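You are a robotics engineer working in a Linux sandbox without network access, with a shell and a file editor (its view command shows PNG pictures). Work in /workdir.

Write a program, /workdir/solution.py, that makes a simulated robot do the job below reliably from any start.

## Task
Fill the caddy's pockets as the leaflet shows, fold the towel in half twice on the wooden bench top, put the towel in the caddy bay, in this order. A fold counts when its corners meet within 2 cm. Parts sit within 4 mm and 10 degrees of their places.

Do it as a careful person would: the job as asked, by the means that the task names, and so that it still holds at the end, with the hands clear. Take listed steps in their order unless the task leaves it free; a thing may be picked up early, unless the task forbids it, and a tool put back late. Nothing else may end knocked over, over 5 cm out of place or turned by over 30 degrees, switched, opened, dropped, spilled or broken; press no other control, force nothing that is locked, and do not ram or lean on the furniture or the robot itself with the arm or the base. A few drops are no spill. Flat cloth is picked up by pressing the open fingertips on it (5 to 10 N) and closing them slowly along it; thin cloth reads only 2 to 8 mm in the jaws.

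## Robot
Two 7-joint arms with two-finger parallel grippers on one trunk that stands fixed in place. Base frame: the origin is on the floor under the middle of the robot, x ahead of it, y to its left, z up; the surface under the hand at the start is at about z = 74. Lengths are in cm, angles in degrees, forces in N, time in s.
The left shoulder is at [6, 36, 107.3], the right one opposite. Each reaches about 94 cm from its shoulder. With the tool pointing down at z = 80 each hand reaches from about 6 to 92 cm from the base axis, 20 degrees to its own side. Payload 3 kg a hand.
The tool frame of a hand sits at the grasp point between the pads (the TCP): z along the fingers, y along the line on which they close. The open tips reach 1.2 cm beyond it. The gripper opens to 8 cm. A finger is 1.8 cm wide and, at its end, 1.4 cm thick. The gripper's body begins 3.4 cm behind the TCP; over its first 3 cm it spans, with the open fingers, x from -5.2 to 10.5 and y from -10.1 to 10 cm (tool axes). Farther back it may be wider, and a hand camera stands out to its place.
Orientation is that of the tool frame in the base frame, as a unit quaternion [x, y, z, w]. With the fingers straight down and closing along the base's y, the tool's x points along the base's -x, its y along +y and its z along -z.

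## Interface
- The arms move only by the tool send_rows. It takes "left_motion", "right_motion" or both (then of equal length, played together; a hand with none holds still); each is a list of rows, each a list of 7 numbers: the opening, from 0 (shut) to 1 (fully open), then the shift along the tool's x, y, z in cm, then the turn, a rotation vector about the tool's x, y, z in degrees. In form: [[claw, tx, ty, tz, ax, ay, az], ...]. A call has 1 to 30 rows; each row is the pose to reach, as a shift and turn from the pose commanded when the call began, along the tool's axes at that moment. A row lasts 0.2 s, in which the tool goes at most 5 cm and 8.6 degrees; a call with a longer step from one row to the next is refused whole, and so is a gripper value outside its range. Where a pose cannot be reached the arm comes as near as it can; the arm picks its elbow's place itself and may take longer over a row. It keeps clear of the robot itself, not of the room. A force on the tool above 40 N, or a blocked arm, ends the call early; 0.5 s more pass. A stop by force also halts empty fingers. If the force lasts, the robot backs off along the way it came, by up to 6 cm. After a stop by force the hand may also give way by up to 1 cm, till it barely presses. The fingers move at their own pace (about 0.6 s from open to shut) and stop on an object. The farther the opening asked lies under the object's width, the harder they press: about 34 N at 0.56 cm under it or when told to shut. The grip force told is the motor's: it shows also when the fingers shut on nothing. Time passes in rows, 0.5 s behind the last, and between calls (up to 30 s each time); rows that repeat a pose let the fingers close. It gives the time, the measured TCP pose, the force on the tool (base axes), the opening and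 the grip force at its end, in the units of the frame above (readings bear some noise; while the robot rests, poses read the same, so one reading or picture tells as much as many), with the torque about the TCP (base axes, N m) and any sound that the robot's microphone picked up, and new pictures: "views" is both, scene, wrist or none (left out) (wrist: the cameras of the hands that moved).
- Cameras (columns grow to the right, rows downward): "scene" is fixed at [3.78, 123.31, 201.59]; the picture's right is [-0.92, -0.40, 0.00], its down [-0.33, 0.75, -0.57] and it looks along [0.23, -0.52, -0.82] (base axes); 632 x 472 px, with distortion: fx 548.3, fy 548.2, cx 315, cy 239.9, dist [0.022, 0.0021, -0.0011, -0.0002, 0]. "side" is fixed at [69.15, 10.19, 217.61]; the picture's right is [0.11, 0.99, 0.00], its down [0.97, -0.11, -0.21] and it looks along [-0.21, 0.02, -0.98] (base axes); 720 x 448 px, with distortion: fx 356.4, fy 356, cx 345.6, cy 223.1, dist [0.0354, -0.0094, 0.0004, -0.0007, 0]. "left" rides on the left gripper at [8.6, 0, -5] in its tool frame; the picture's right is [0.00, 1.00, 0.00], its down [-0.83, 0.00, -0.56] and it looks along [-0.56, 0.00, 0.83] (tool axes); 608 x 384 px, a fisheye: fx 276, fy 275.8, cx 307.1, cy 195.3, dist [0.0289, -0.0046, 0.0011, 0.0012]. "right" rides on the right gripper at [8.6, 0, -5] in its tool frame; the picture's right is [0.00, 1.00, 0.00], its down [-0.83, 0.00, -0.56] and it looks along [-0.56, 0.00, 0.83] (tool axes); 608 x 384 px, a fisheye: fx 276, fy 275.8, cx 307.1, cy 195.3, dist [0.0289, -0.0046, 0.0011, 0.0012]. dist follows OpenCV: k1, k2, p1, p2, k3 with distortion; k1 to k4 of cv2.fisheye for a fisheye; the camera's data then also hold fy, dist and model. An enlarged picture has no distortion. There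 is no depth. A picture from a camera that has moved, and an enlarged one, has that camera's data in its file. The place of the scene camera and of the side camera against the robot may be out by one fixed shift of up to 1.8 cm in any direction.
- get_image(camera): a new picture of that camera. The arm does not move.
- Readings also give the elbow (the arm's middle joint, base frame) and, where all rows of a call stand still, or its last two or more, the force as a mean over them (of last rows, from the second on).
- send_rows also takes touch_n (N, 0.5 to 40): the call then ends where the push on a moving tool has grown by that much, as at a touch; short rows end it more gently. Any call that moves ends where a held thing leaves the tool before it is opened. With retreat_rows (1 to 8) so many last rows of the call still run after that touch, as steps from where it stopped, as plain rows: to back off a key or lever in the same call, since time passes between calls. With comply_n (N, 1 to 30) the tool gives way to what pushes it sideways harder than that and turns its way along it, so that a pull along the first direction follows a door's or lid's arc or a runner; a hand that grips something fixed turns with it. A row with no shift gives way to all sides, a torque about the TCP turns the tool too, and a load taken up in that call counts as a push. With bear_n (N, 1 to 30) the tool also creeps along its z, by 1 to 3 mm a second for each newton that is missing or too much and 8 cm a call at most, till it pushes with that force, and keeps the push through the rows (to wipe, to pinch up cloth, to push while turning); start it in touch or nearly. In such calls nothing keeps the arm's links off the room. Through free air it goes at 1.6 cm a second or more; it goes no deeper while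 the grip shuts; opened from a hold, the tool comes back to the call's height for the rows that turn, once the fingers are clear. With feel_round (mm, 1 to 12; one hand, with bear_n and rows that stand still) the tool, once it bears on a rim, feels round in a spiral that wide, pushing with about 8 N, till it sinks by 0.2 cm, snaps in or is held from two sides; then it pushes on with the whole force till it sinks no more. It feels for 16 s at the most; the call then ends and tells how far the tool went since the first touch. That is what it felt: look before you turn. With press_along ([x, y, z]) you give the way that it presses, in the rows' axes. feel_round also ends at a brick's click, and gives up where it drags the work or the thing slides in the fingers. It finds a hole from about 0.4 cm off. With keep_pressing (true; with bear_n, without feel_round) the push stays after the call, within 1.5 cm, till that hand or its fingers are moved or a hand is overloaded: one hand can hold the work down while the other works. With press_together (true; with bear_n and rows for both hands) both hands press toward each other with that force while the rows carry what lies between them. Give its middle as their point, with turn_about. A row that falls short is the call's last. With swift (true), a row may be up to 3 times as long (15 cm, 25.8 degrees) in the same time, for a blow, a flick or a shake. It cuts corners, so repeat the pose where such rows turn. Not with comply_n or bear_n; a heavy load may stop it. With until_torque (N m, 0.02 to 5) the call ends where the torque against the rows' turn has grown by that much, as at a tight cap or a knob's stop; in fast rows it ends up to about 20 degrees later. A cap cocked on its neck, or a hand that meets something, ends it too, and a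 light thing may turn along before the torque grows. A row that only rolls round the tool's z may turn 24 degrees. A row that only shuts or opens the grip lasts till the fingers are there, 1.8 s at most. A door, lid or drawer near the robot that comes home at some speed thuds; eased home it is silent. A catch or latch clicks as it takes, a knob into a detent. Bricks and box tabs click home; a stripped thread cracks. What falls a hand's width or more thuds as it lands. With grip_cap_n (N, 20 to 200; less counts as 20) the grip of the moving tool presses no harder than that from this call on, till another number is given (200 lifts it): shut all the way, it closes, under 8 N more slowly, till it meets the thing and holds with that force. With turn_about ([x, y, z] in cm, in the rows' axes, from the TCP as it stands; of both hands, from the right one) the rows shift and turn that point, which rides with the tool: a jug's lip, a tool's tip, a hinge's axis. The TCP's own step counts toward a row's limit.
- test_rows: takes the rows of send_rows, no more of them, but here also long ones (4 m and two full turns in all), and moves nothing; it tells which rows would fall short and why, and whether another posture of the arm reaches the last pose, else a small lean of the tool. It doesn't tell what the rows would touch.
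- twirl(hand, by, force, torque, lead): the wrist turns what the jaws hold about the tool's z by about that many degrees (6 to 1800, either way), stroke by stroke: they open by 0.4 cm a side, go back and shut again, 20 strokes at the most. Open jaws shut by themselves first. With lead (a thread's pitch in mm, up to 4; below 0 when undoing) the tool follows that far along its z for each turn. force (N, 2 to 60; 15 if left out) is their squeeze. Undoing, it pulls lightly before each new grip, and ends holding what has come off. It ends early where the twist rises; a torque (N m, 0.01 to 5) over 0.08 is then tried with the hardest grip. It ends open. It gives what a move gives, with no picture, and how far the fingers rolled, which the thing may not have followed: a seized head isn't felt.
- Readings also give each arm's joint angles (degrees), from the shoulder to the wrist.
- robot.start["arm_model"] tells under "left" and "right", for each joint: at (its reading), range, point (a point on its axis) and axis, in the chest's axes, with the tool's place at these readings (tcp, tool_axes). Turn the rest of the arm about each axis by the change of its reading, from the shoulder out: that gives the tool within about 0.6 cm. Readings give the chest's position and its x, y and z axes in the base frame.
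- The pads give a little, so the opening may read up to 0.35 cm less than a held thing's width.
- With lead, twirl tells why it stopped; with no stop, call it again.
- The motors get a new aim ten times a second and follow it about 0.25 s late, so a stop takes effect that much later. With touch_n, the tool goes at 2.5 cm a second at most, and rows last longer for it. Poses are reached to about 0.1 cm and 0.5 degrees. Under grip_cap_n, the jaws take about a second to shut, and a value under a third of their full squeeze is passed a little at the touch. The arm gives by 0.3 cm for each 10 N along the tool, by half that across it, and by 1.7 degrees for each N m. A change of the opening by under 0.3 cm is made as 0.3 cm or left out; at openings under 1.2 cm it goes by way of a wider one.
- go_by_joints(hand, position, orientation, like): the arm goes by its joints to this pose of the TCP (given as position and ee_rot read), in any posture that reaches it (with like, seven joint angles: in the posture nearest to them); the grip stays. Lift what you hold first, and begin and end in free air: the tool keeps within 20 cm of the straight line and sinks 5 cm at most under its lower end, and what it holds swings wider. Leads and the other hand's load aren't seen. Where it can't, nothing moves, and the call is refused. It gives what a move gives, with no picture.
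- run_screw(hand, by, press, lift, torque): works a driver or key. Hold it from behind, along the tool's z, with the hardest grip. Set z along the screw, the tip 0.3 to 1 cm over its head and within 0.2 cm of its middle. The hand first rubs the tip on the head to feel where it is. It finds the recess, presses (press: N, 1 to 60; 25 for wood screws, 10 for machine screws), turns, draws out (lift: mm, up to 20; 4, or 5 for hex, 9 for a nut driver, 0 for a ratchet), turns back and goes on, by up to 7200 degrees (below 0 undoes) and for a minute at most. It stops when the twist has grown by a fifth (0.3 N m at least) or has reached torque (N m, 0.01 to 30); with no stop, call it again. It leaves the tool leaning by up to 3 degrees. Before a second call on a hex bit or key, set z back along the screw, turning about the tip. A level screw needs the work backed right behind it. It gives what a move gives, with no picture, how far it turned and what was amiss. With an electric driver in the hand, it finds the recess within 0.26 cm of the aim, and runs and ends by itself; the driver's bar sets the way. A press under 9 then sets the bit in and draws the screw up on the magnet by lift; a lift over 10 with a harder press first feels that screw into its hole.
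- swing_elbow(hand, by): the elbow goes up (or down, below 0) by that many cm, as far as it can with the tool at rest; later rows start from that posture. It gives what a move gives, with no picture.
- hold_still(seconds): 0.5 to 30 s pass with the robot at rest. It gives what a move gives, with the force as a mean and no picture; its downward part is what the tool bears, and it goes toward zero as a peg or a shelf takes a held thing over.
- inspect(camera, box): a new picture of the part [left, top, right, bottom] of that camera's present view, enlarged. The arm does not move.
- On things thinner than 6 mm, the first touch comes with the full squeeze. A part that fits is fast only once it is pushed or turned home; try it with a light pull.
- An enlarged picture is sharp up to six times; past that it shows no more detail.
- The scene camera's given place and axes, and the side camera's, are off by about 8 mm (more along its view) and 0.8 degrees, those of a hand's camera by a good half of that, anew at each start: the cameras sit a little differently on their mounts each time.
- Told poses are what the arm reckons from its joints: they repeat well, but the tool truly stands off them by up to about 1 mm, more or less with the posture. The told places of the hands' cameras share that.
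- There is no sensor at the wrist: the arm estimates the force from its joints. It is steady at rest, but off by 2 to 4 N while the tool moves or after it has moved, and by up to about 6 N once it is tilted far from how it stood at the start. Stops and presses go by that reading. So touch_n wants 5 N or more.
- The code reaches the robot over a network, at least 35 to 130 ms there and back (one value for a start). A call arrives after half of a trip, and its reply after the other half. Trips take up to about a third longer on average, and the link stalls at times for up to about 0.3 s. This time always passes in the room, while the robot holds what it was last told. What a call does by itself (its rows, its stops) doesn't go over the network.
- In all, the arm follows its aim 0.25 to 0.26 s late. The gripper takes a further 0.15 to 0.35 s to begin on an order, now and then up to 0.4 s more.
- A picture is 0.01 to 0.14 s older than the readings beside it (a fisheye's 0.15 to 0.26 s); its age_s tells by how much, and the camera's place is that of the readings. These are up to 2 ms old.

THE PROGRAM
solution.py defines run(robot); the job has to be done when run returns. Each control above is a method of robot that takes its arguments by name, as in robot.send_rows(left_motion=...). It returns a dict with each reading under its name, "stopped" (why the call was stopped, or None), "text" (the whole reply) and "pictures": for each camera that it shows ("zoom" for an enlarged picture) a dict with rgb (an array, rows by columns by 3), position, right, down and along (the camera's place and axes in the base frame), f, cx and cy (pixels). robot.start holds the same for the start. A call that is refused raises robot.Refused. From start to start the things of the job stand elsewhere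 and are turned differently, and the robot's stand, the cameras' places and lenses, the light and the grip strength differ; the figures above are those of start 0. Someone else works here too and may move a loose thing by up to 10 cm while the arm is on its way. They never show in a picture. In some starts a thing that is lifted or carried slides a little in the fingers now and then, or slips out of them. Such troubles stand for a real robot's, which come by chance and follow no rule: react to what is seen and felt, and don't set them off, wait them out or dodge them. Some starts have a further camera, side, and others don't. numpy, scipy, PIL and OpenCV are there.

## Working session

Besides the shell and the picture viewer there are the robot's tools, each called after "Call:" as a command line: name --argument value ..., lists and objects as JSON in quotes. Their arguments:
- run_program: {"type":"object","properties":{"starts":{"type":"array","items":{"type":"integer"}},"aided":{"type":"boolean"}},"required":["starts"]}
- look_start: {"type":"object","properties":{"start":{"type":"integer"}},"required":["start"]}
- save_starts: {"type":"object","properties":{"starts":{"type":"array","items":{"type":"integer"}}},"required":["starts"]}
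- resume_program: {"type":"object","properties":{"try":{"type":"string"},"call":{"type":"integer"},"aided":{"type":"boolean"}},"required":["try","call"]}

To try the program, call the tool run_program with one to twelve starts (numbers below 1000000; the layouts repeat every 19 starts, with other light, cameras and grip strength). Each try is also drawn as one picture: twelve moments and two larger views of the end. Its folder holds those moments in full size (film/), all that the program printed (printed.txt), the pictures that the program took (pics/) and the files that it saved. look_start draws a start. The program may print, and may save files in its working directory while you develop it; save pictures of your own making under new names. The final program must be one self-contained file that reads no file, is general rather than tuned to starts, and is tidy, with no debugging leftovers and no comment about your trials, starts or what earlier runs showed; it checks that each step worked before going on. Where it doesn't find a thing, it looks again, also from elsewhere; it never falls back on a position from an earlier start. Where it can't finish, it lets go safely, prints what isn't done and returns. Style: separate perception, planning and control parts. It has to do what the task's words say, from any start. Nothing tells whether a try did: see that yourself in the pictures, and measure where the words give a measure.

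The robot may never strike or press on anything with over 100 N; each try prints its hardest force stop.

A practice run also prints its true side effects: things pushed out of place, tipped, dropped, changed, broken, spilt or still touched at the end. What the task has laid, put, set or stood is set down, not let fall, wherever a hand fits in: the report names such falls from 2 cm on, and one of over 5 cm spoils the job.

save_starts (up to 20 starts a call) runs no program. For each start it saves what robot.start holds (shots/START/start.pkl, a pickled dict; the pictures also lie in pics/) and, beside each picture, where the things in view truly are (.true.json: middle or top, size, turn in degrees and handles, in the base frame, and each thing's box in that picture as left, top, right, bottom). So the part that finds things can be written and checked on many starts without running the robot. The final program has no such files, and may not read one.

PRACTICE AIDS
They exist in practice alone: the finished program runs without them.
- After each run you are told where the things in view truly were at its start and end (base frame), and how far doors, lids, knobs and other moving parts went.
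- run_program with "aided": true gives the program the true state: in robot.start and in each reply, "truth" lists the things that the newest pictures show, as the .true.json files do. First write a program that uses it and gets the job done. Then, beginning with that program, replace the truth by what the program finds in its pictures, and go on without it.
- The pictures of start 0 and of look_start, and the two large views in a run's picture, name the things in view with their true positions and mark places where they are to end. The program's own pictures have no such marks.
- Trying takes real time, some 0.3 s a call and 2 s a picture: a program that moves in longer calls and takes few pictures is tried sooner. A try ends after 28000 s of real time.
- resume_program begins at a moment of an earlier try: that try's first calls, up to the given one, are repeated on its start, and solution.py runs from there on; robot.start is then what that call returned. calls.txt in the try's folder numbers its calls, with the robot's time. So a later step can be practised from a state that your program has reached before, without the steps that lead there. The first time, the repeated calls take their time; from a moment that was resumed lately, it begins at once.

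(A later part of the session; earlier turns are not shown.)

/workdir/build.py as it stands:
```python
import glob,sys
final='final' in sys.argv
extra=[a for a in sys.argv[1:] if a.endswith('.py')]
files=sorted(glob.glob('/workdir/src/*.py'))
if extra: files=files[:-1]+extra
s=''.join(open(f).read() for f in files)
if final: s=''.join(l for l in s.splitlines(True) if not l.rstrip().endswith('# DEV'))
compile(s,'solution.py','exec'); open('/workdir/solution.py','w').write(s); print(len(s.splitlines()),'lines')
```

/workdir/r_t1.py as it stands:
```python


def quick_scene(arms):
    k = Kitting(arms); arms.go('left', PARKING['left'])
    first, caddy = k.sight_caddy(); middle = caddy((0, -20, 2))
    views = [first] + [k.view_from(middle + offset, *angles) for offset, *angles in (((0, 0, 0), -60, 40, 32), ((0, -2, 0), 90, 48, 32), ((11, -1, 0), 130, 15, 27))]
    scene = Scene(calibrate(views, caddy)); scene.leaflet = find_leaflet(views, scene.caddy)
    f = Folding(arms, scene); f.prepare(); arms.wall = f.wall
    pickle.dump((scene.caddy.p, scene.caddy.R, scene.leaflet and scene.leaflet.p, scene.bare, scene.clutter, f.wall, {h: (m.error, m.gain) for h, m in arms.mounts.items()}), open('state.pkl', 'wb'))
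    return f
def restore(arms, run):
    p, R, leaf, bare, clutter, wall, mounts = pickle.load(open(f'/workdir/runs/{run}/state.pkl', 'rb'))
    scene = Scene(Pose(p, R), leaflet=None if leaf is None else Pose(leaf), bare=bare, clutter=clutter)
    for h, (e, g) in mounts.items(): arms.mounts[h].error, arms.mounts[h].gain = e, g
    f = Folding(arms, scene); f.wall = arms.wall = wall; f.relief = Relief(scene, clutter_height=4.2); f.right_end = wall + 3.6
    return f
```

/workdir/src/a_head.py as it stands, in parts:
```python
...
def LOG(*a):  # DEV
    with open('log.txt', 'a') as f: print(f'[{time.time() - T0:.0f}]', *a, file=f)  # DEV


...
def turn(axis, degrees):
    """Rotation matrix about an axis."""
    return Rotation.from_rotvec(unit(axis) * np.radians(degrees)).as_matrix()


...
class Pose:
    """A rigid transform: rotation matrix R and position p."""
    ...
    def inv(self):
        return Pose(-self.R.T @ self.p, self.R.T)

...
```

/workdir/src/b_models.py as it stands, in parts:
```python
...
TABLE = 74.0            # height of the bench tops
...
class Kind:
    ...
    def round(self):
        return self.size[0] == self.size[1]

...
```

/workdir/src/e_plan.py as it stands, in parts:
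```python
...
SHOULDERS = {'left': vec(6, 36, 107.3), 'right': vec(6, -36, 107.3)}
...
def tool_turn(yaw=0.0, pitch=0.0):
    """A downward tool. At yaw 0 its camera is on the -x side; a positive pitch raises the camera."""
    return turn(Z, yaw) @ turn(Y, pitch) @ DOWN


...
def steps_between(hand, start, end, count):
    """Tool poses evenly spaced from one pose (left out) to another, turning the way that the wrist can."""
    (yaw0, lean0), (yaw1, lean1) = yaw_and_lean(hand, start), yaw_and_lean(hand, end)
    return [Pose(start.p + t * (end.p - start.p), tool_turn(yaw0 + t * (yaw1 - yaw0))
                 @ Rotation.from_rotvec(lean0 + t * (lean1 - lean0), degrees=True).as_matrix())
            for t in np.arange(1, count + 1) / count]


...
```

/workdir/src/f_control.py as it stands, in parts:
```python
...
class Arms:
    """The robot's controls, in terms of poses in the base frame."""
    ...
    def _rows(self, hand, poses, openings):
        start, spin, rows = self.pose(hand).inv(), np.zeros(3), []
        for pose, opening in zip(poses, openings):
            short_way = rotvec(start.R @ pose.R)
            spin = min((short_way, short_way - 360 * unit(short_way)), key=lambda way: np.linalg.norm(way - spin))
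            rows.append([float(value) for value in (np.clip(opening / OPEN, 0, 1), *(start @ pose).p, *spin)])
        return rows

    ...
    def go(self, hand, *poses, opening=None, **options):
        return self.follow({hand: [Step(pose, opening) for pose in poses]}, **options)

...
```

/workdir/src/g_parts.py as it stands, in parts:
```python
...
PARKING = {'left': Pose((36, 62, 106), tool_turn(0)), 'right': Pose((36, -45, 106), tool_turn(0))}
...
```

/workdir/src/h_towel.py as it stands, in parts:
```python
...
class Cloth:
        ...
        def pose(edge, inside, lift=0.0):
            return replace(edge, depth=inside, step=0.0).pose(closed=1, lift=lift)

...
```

```bash
cd /workdir
cat > r_x.py <<'E'
def wr(hand, pose):
    x, y, z = pose.inv()(SHOULDERS[hand]) + 20.7 * Z
    return np.hypot(np.hypot(x, y) - 8.8, z)
def run(robot):
    import re
    arms = Arms(robot); arms.go('right', PARKING['right']); arms.go('left', Pose((48, 50, 95), tool_turn(-45)))
    def scan(hand, poses, tag):
        start = arms.pose(hand); pre = steps_between(hand, start, poses[0], 3)
        t = robot.test_rows(**{f'{hand}_motion': arms._rows(hand, pre + poses[1:], [0] * (len(poses) + 2))})['text']
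        m = re.search(r'rows? (\d+)', t)
        if 'every row is in reach' in t or not m: return LOG(tag, 'all', round(wr(hand, poses[-1]), 1))
        i = max(int(m.group(1)) - 3, 0); LOG(tag, poses[i].p, round(wr(hand, poses[i]), 1), t[:170].replace('\n', ' '))
    for y in (40, 54):
      for yaw in (-90, -45, 0):
        for lean in (0, 20):
            for h in (2, 7, 13, 21):
                scan('left', [Pose((x, y, TABLE + h), turn(Y, lean) @ tool_turn(yaw)) for x in range(42, 16, -1)], f'L y{y} yaw{yaw} lean{lean} h{h}')
    arms.go('left', PARKING['left']); arms.go('left', Pose((45, 80, 100), tool_turn(-90))); arms.go('right', Pose((38, 20, 100), tool_turn(90)))
    for lean in (0, 15, 30):
        for h in (2, 14, 34):
            scan('right', [Pose((x, 37, TABLE + h), turn((0.82, -0.57, 0), lean) @ tool_turn(90)) for x in np.arange(28, 62, 1.3)], f'R lean{lean} h{h}')
E
cat r_t1.py r_x.py > r_run.py; python build.py r_run.py
```

```text
2244 lines
```

Call:
run_program --starts '[0]' --aided true

```text
start 0: the program ran to its end; ended at 22 s after 62 calls; force stops 0; side effects: none; picture: runs/089_start0/film.png
truly, at the start (base frame, cm): spare servo middle [42.7, -13.2, 77.2], turned -90.0 degrees; grease pot middle [53.1, -10.1, 77.6], turned -118.0 degrees; fuse case middle [38.1, -13.2, 77.3], turned -90.0 degrees; spare motor middle [47.7, -13.2, 78.5], turned -90.0 degrees; purple cell middle [62.9, -11.0, 78.6], turned -90.0 degrees; purple cell middle [62.9, -15.4, 78.6], turned -90.0 degrees; battery pack middle [54.4, -23.1, 75.0], turned -175.0 degrees; towel middle [50.5, 39.5, 76.1], its own corners [[55.9, 37.6, 74.1], [53.2, 50.4, 75.6], [51.2, 48.2, 74.1], [39.9, 30.4, 74.1]], 25% lying open; wooden bench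 top top [67.5, 37.0, 74.0], turned 90.0 degrees; caddy bay top [50.5, 13.0, 74.6], turned -90.0 degrees; processor module middle [57.1, -52.8, 76.4], turned -90.0 degrees; cube relay middle [62.7, -57.3, 76.9], turned -90.0 degrees; cube relay middle [62.7, -51.1, 76.9], turned -90.0 degrees; module board middle [65.5, -57.3, 75.0], turned -90.0 degrees; driver module middle [68.3, -57.3, 76.6], turned -90.0 degrees; driver module middle [68.3, -51.3, 76.6], turned -90.0 degrees
truly, at the end (base frame, cm): spare servo middle [42.7, -13.2, 77.2], turned -90.0 degrees; grease pot middle [53.1, -10.1, 77.6], turned -118.0 degrees; fuse case middle [38.1, -13.2, 77.3], turned -90.0 degrees; spare motor middle [47.7, -13.2, 78.5], turned -90.0 degrees; purple cell middle [62.9, -11.0, 78.6], turned -90.0 degrees; purple cell middle [62.9, -15.4, 78.6], turned -90.0 degrees; battery pack middle [54.4, -23.1, 75.0], turned -175.0 degrees; towel middle [50.5, 39.5, 76.1], its own corners [[55.9, 37.6, 74.1], [53.2, 50.4, 75.6], [51.2, 48.2, 74.1], [39.9, 30.4, 74.1]], 25% lying open; wooden bench top top [67.5, 37.0, 74.0], turned 90.0 degrees; caddy bay top [50.5, 13.0, 74.6], turned -90.0 degrees; folded team t-shirt middle [48.9, 77.7, 77.1], turned -89.0 degrees; folded team t-shirt middle [49.8, 78.2, 75.0], turned -91.0 degrees; pit caddy middle [50.5, 9.0, 75.5], turned -90.0 degrees; spares board middle [50.5, -13.2, 75.2], turned -90.0 degrees; pit kit leaflet middle [80.0, 23.4, 87.3], turned -94.0 degrees
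```

```bash
cd /workdir; cut -c1-200 runs/089_start0/log.txt | sed 's/^\[[0-9]*\] //' | cut -c1-170
```

```text
L y40 yaw-90 lean0 h2 [26. 40. 76.] 15.7 left hand would fall short: row 19, 20, 21, 22, 23, 24, 25, 26, 27, 28 (row 19: joint 4, 6 at its end (1 is at the shoulder); sho
L y40 yaw-90 lean0 h7 [29. 40. 81.] 15.6 left hand would fall short: row 16, 17, 18, 19, 20, 21, 22, 23, 24, 25, 26, 27, 28 (row 16: joint 4 at its end (1 is at the shoul
L y40 yaw-90 lean0 h13 [31. 40. 87.] 16.5 left hand would fall short: row 14, 15, 16, 17, 18, 19, 20, 21, 22, 23, 24, 25, 26, 27, 28 (row 14: joint 4 at its end (1 is at 
L y40 yaw-90 lean0 h21 [30. 40. 95.] 17.7 left hand would fall short: row 15, 16, 17, 18, 19, 20, 21, 22, 23, 24, 25, 26, 27, 28 (row 15: the arm would meet the robot's b
L y40 yaw-90 lean20 h2 [22. 40. 76.] 17.6 left hand would fall short: row 23, 24, 25, 26, 27, 28 (row 23: the arm would meet the robot's body; short by 1.1 cm and 0.0 deg
L y40 yaw-90 lean20 h7 [23. 40. 81.] 16.6 left hand would fall short: row 22, 23, 24, 25, 26, 27, 28 (row 22: joint 4 at its end (1 is at the shoulder); short by 0.8 cm a
L y40 yaw-90 lean20 h13 [23. 40. 87.] 16.3 left hand would fall short: row 22, 23, 24, 25, 26, 27, 28 (row 22: joint 2, 4 at its end (1 is at the shoulder); short by 0.9 
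L y40 yaw-90 lean20 h21 [21. 40. 95.] 17.4 left hand would fall short: row 24, 25, 26, 27, 28 (row 24: joint 2, 4 at its end (1 is at the shoulder); short by 0.9 cm and 0
L y40 yaw-45 lean0 h2 [24. 40. 76.] 14.3 left hand would fall short: row 21, 22, 23, 24, 25, 26, 27, 28 (row 21: the arm would meet the robot's body; short by 0.4 cm and 
L y40 yaw-45 lean0 h7 [29. 40. 81.] 15.6 left hand would fall short: row 16, 17, 18, 19, 20, 21, 22, 23, 24, 25, 26, 27, 28 (row 16: joint 4 at its end (1 is at the shoul
L y40 yaw-45 lean0 h13 [31. 40. 87.] 16.5 left hand would fall short: row 14, 15, 16, 17, 18, 19, 20, 21, 22, 23, 24, 25, 26, 27, 28 (row 14: joint 4 at its end (1 is at 
L y40 yaw-45 lean0 h21 [30. 40. 95.] 17.7 left hand would fall short: row 15, 16, 17, 18, 19, 20, 21, 22, 23, 24, 25, 26, 27, 28 (row 15: the arm would meet the robot's b
L y40 yaw-45 lean20 h2 [21. 40. 76.] 16.7 left hand would fall short: row 24, 25, 26, 27, 28 (row 24: joint 4 at its end (1 is at the shoulder); short by 1.2 cm and 0.0 d
L y40 yaw-45 lean20 h7 [23. 40. 81.] 16.6 left hand would fall short: row 22, 23, 24, 25, 26, 27, 28 (row 22: joint 4 at its end (1 is at the shoulder); short by 0.8 cm a
L y40 yaw-45 lean20 h13 [23. 40. 87.] 16.3 left hand would fall short: row 22, 23, 24, 25, 26, 27, 28 (row 22: joint 2, 4 at its end (1 is at the shoulder); short by 0.9 
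L y40 yaw-45 lean20 h21 [22. 40. 95.] 18.2 left hand would fall short: row 23, 24, 25, 26, 27, 28 (row 23: the arm would meet the robot's body; short by 0.5 cm and 0.0 de
L y40 yaw0 lean0 h2 [26. 40. 76.] 15.7 left hand would fall short: row 19, 20, 21, 22, 23, 24, 25, 26, 27, 28 (row 19: joint 4, 6 at its end (1 is at the shoulder); short
L y40 yaw0 lean0 h7 [29. 40. 81.] 15.6 left hand would fall short: row 16, 17, 18, 19, 20, 21, 22, 23, 24, 25, 26, 27, 28 (row 16: joint 4 at its end (1 is at the shoulde
L y40 yaw0 lean0 h13 [31. 40. 87.] 16.5 left hand would fall short: row 14, 15, 16, 17, 18, 19, 20, 21, 22, 23, 24, 25, 26, 27, 28 (row 14: joint 4 at its end (1 is at th
L y40 yaw0 lean0 h21 [30. 40. 95.] 17.7 left hand would fall short: row 15, 16, 17, 18, 19, 20, 21, 22, 23, 24, 25, 26, 27, 28 (row 15: the arm would meet the robot's bod
L y40 yaw0 lean20 h2 [22. 40. 76.] 17.6 left hand would fall short: row 23, 24, 25, 26, 27, 28 (row 23: the arm would meet the robot's body; short by 0.5 cm and 0.0 degre
L y40 yaw0 lean20 h7 [23. 40. 81.] 16.6 left hand would fall short: row 22, 23, 24, 25, 26, 27, 28 (row 22: joint 4 at its end (1 is at the shoulder); short by 0.8 cm and
L y40 yaw0 lean20 h13 [23. 40. 87.] 16.3 left hand would fall short: row 22, 23, 24, 25, 26, 27, 28 (row 22: joint 2, 4 at its end (1 is at the shoulder); short by 0.9 cm
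L y40 yaw0 lean20 h21 [21. 40. 95.] 17.4 left hand would fall short: row 24, 25, 26, 27, 28 (row 24: joint 2, 4 at its end (1 is at the shoulder); short by 0.9 cm and 0.0
L y54 yaw-90 lean0 h2 all 16.2
L y54 yaw-90 lean0 h7 [22. 54. 81.] 16.3 left hand would fall short: row 23, 24, 25, 26, 27, 28 (row 23: joint 4 at its end (1 is at the shoulder); short by 0.5 cm and 0.
L y54 yaw-90 lean0 h13 [24. 54. 87.] 16.7 left hand would fall short: row 21, 22, 23, 24, 25, 26, 27, 28 (row 21: joint 4 at its end (1 is at the shoulder); short by 0.9 
L y54 yaw-90 lean0 h21 [21. 54. 95.] 16.9 left hand would fall short: row 24, 25, 26, 27, 28 (row 24: joint 2, 4 at its end (1 is at the shoulder); short by 1.1 cm and 0.
L y54 yaw-90 lean20 h2 all 19.5
L y54 yaw-90 lean20 h7 all 17.6
L y54 yaw-90 lean20 h13 [17. 54. 87.] 17.0 left hand would fall short: row 28 (row 28: joint 2, 4 at its end (1 is at the shoulder); short by 0.5 cm and 0.0 degrees; no c
L y54 yaw-90 lean20 h21 all 19.3
L y54 yaw-45 lean0 h2 all 16.2
L y54 yaw-45 lean0 h7 [22. 54. 81.] 16.3 left hand would fall short: row 23, 24, 25, 26, 27, 28 (row 23: joint 4 at its end (1 is at the shoulder); short by 0.5 cm and 0.
L y54 yaw-45 lean0 h13 [24. 54. 87.] 16.7 left hand would fall short: row 21, 22, 23, 24, 25, 26, 27, 28 (row 21: joint 4 at its end (1 is at the shoulder); short by 0.9 
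L y54 yaw-45 lean0 h21 [21. 54. 95.] 16.9 left hand would fall short: row 24, 25, 26, 27, 28 (row 24: joint 2, 4 at its end (1 is at the shoulder); short by 1.1 cm and 0.
L y54 yaw-45 lean20 h2 all 19.5
L y54 yaw-45 lean20 h7 all 17.6
L y54 yaw-45 lean20 h13 [17. 54. 87.] 17.0 left hand would fall short: row 28 (row 28: joint 2, 4 at its end (1 is at the shoulder); short by 0.5 cm and 0.0 degrees; no c
L y54 yaw-45 lean20 h21 all 19.3
L y54 yaw0 lean0 h2 all 16.2
L y54 yaw0 lean0 h7 [22. 54. 81.] 16.3 left hand would fall short: row 23, 24, 25, 26, 27, 28 (row 23: joint 4 at its end (1 is at the shoulder); short by 0.5 cm and 0.0 
L y54 yaw0 lean0 h13 [24. 54. 87.] 16.7 left hand would fall short: row 21, 22, 23, 24, 25, 26, 27, 28 (row 21: joint 4 at its end (1 is at the shoulder); short by 0.9 cm
L y54 yaw0 lean0 h21 [21. 54. 95.] 16.9 left hand would fall short: row 24, 25, 26, 27, 28 (row 24: joint 2, 4 at its end (1 is at the shoulder); short by 1.1 cm and 0.0 
L y54 yaw0 lean20 h2 all 19.5
L y54 yaw0 lean20 h7 all 17.6
L y54 yaw0 lean20 h13 [17. 54. 87.] 17.0 left hand would fall short: row 28 (row 28: joint 2, 4 at its end (1 is at the shoulder); short by 0.5 cm and 0.0 degrees; no cle
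L y54 yaw0 lean20 h21 all 19.3
R lean0 h2 [39.7 37.  76. ] 72.4 right hand would fall short: row 12, 13, 14, 15, 16, 17, 18, 19, 20, 21, 22, 23, 24, 25, 26, 27, 28, 29 (row 12: the arm is stretched; sh
R lean0 h14 [42.3 37.  88. ] 72.7 right hand would fall short: row 14, 15, 16, 17, 18, 19, 20, 21, 22, 23, 24, 25, 26, 27, 28, 29 (row 14: the arm is stretched; short by 
R lean0 h34 [ 28.  37. 108.] 70.8 right hand would fall short: row 3, 4, 5, 6, 7, 8, 9, 10, 11, 12, 13, 14, 15, 16, 17, 18, 19, 20, 21, 22, 23, 24, 25, 26, 27, 28, 29 (ro
R lean15 h2 [48.8 37.  76. ] 72.1 right hand would fall short: row 19, 20, 21, 22, 23, 24, 25, 26, 27, 28, 29 (row 19: the arm is stretched; short by 0.3 cm and 0.0 degre
R lean15 h14 [52.7 37.  88. ] 72.8 right hand would fall short: row 22, 23, 24, 25, 26, 27, 28, 29 (row 22: the arm is stretched; short by 1.4 cm and 0.0 degrees; no clea
R lean15 h34 [ 28.  37. 108.] 65.3 right hand would fall short: row 3, 4, 5, 18, 19, 20, 21, 22, 23, 24, 25, 26, 27, 28, 29 (row 3: the arm would meet the other arm; shor
R lean30 h2 [28. 37. 76.] 61.2 right hand would fall short: row 3, 24, 25, 26, 27, 28, 29 (row 3: the arm would meet the robot's body; short by 1.3 cm and 1.0 degrees; no
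R lean30 h14 [59.2 37.  88. ] 72.6 right hand would fall short: row 27, 28, 29 (row 27: the arm is stretched; short by 1.1 cm and 0.0 degrees; no clear posture reaches th
R lean30 h34 [ 56.6  37.  108. ] 72.3 right hand would fall short: row 25, 26, 27, 28, 29 (row 25: the arm is stretched; short by 0.5 cm and 0.0 degrees; no clear posture
```

```bash
cd /workdir; mkdir -p old; cp src/h_towel.py src/e_towel.py src/d_towel.py old/; grep -n "^def \|^class " src/c_view.py src/d_find.py; grep -n "def refit_caddy" -A28 src/c_view.py src/d_find.py | cut -d- -f3- ; grep -n "def map_benches" -A30 src/d_find.py | cut -d- -f2-; grep -n "def find_leaflet" -A22 src/d_find.py | cut -d- -f2-
```

```text
src/c_view.py:10:def ramp(value, low, high):
src/c_view.py:14:def band(value, *steps):
src/c_view.py:18:def colour_map(rgb, name):
src/c_view.py:51:def sample(image, uv):
src/c_view.py:61:class Mount:
src/c_view.py:67:class View:
src/c_view.py:149:def balance_colours(view):
src/c_view.py:158:def outline(solid, pose, view, spacing):
src/c_view.py:197:def find_edges(view, colour, uv, normal, reach):
src/c_view.py:218:def match_outlines(solids, pose, view, reach, spacing):
src/c_view.py:233:def fit_outlines(solids, state, unknowns, views, reaches, spacing, prior):
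src/c_view.py:265:def outline_score(solids, pose, views, reach=0.2, spacing=0.3):
src/d_find.py:12:class Part:
src/d_find.py:33:class Scene:
src/d_find.py:84:def slid(pose, x, pivot):
src/d_find.py:90:def fit_on_level(solids, pose, pivot, views, reaches, spacing=0.3, inertia=0.5):
src/d_find.py:98:def from_above(view, colour, height=0.0):
src/d_find.py:103:def on_ground(grid, points):
src/d_find.py:108:def largest_patch(mask):
src/d_find.py:113:def match_pattern(layers, angles, least):
src/d_find.py:126:def spot_caddy(view):
src/d_find.py:138:def find_board(views, caddy):
src/d_find.py:150:def find_leaflet(views, caddy):
src/d_find.py:162:def map_benches(views, scene):
src/d_find.py:175:def caddy_in_view(views, caddy, parts):
src/d_find.py:183:def calibrate(views, caddy, parts=(), inertia=0.0):
src/d_find.py:202:def refit_caddy(views, caddy, parts, reaches=(0.5, 0.3, 0.2)):
src/d_find.py:210:def evidence(view, colour, caddy):
src/d_find.py:224:def vote_for_places(views, colours, caddy, low, high, step=0.5):
src/d_find.py:247:def resting_turns(kind):
src/d_find.py:256:def fit_freely(part, views, reaches, spacing=0.4):
src/d_find.py:267:def fit_level(part, views, reaches):
src/d_find.py:271:def fit_held(kind, held, views):
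src/d_find.py:287:def settled(part, scene):
src/d_find.py:307:def mark_score(mark, colour, pose, view):
src/d_find.py:325:def likeness(part, views):
src/d_find.py:333:def lookalikes(part):
src/d_find.py:343:def polish(part, views, scene):
src/d_find.py:359:def rated(part, views):
src/d_find.py:364:def fit_part(kind, place, views, scene, guesses=()):
src/d_find.py:377:def find_parts(views, wanted, scene, low, high):
src/d_find.py:202:def refit_caddy(views, caddy, parts, reaches=(0.5, 0.3, 0.2)):
    """The caddy's pose brought up to date, and the share of its outline that the views bear out."""
    views, solids = caddy_in_view(views, caddy, parts)
    caddy = fit_on_level(solids, caddy, caddy.p, views, reaches, inertia=20 if reaches[0] < 1 else 0.5)
    matched, shown = outline_score(CADDY, caddy, views)
    return caddy, matched / max(shown, 1.0)


def evidence(view, colour, caddy):
    """Per pixel: 1 for a part's own colour, 0 where something else may hide it, below 0 for the background."""
    own, unsure = view.colour(colour), np.max([view.colour(c) for c in PART_COLOURS], axis=0)
    if colour == 'black':
        # The foam and the floor under the bench are dark as well; against the foam, bright metal tells.
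        foam = view.region(caddy([(x, y, FOAM_TOP) for x in range(-15, 16, 5) for y in (-14.2, -5.8)]))
        rows, cols = own.shape
        uv = np.stack(np.meshgrid(np.arange(0, cols, 4), np.arange(0, rows, 4)), -1)
        bench = cv2.resize(np.float32(view.on_plane(uv, TABLE)[..., 0] > BENCH_EDGE), (cols, rows))
        unsure = np.max([unsure, own, view.colour('grey')], axis=0)
        own = np.where(foam > 0, view.colour('grey'), own * bench)
    return own - 0.7 * (view.clear - np.maximum(unsure, own))


def vote_for_places(views, colours, caddy, low, high, step=0.5):
    """For each colour, the points in space that most views show in that colour, best first."""
    axes = [np.arange(a, b, step) for a, b in zip(low, high)]
    grid = np.stack(np.meshgrid(*axes, indexing='ij'), -1)
    votes = {c: np.zeros(grid.shape[:3], np.float32) for c in colours}
    for view in views:
        uv = view.project(grid)
162:def map_benches(views, scene):
    """Note where the benches are bare, and where things without a model stand on them."""
    scene.bare = np.max([from_above(v, c) for v in views for c in ('wood', 'grey')], axis=0) > 0.5
    known = np.zeros(scene.bare.shape, bool)
    for solid, pose in scene.fixtures() + [(s, scene.leaflet) for s in LEAFLET if scene.leaflet]:
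        local = pose.inv()(GROUND)[..., :2]
        known |= ((local > solid.corners.min(0)[:2] - 3) & (local < solid.corners.max(0)[:2] + 3)).all(-1)
    for part in scene.parts:
        known |= np.linalg.norm((GROUND - part.centre)[..., :2], axis=-1) < 6
    seen = np.max([sample(v.clear, v.project(GROUND)) for v in views], axis=0) > 0.5
    scene.clutter = ndimage.binary_opening(seen & ~scene.bare & ~known & (GROUND[..., 0] > BENCH_EDGE + 1), iterations=2)


def caddy_in_view(views, caddy, parts):
    """The views with some parts blanked out, and the pieces of the caddy that they leave to be seen."""
    things = [part.pose(1.05 * part.kind.corners) for part in parts]
    floors = [floor for floor, pocket in zip(POCKET_FLOORS, POCKETS)
              if all(np.linalg.norm(caddy((*pocket[1], CADDY_FLOOR)) - part.pose.p) > 1.5 for part in parts)]
    return [view.without(things) for view in views], CADDY + floors


def calibrate(views, caddy, parts=(), inertia=0.0):
    """Find the camera's true seat on its mount, and the caddy's pose, from the caddy's outlines."""
    masked, solids = caddy_in_view(views, caddy, parts)

    def state(x):
        return slid(caddy, x, caddy.p), [v.told.nudged(x[3:]) for v in views]

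    def prior(x):
        return x * (inertia, inertia, 10 * inertia, 2, 2, 2, 100, 100, 100)

150:def find_leaflet(views, caddy):
    """The pose of the leaflet behind the caddy, or None."""
    white = np.max([from_above(v, 'white') for v in views], axis=0) > 0.5
    wood = np.max([from_above(v, 'wood') for v in views], axis=0) > 0.5
    behind = (GROUND[..., 0] > caddy.p[0] + 15.5) & (GROUND[..., 1] > caddy.p[1] - 24)
    points = GROUND[largest_patch(ndimage.binary_opening(white & ~wood & behind, iterations=2))]
    if len(points) < 400:
        return None
    front = points[:, 0].min()
    return Pose((front, points[points[:, 0] < front + 10, 1].min(), TABLE))


def map_benches(views, scene):
    """Note where the benches are bare, and where things without a model stand on them."""
    scene.bare = np.max([from_above(v, c) for v in views for c in ('wood', 'grey')], axis=0) > 0.5
    known = np.zeros(scene.bare.shape, bool)
    for solid, pose in scene.fixtures() + [(s, scene.leaflet) for s in LEAFLET if scene.leaflet]:
        local = pose.inv()(GROUND)[..., :2]
        known |= ((local > solid.corners.min(0)[:2] - 3) & (local < solid.corners.max(0)[:2] + 3)).all(-1)
    for part in scene.parts:
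        known |= np.linalg.norm((GROUND - part.centre)[..., :2], axis=-1) < 6
    seen = np.max([sample(v.clear, v.project(GROUND)) for v in views], axis=0) > 0.5
    scene.clutter = ndimage.binary_opening(seen & ~scene.bare & ~known & (GROUND[..., 0] > BENCH_EDGE + 1), iterations=2)
```

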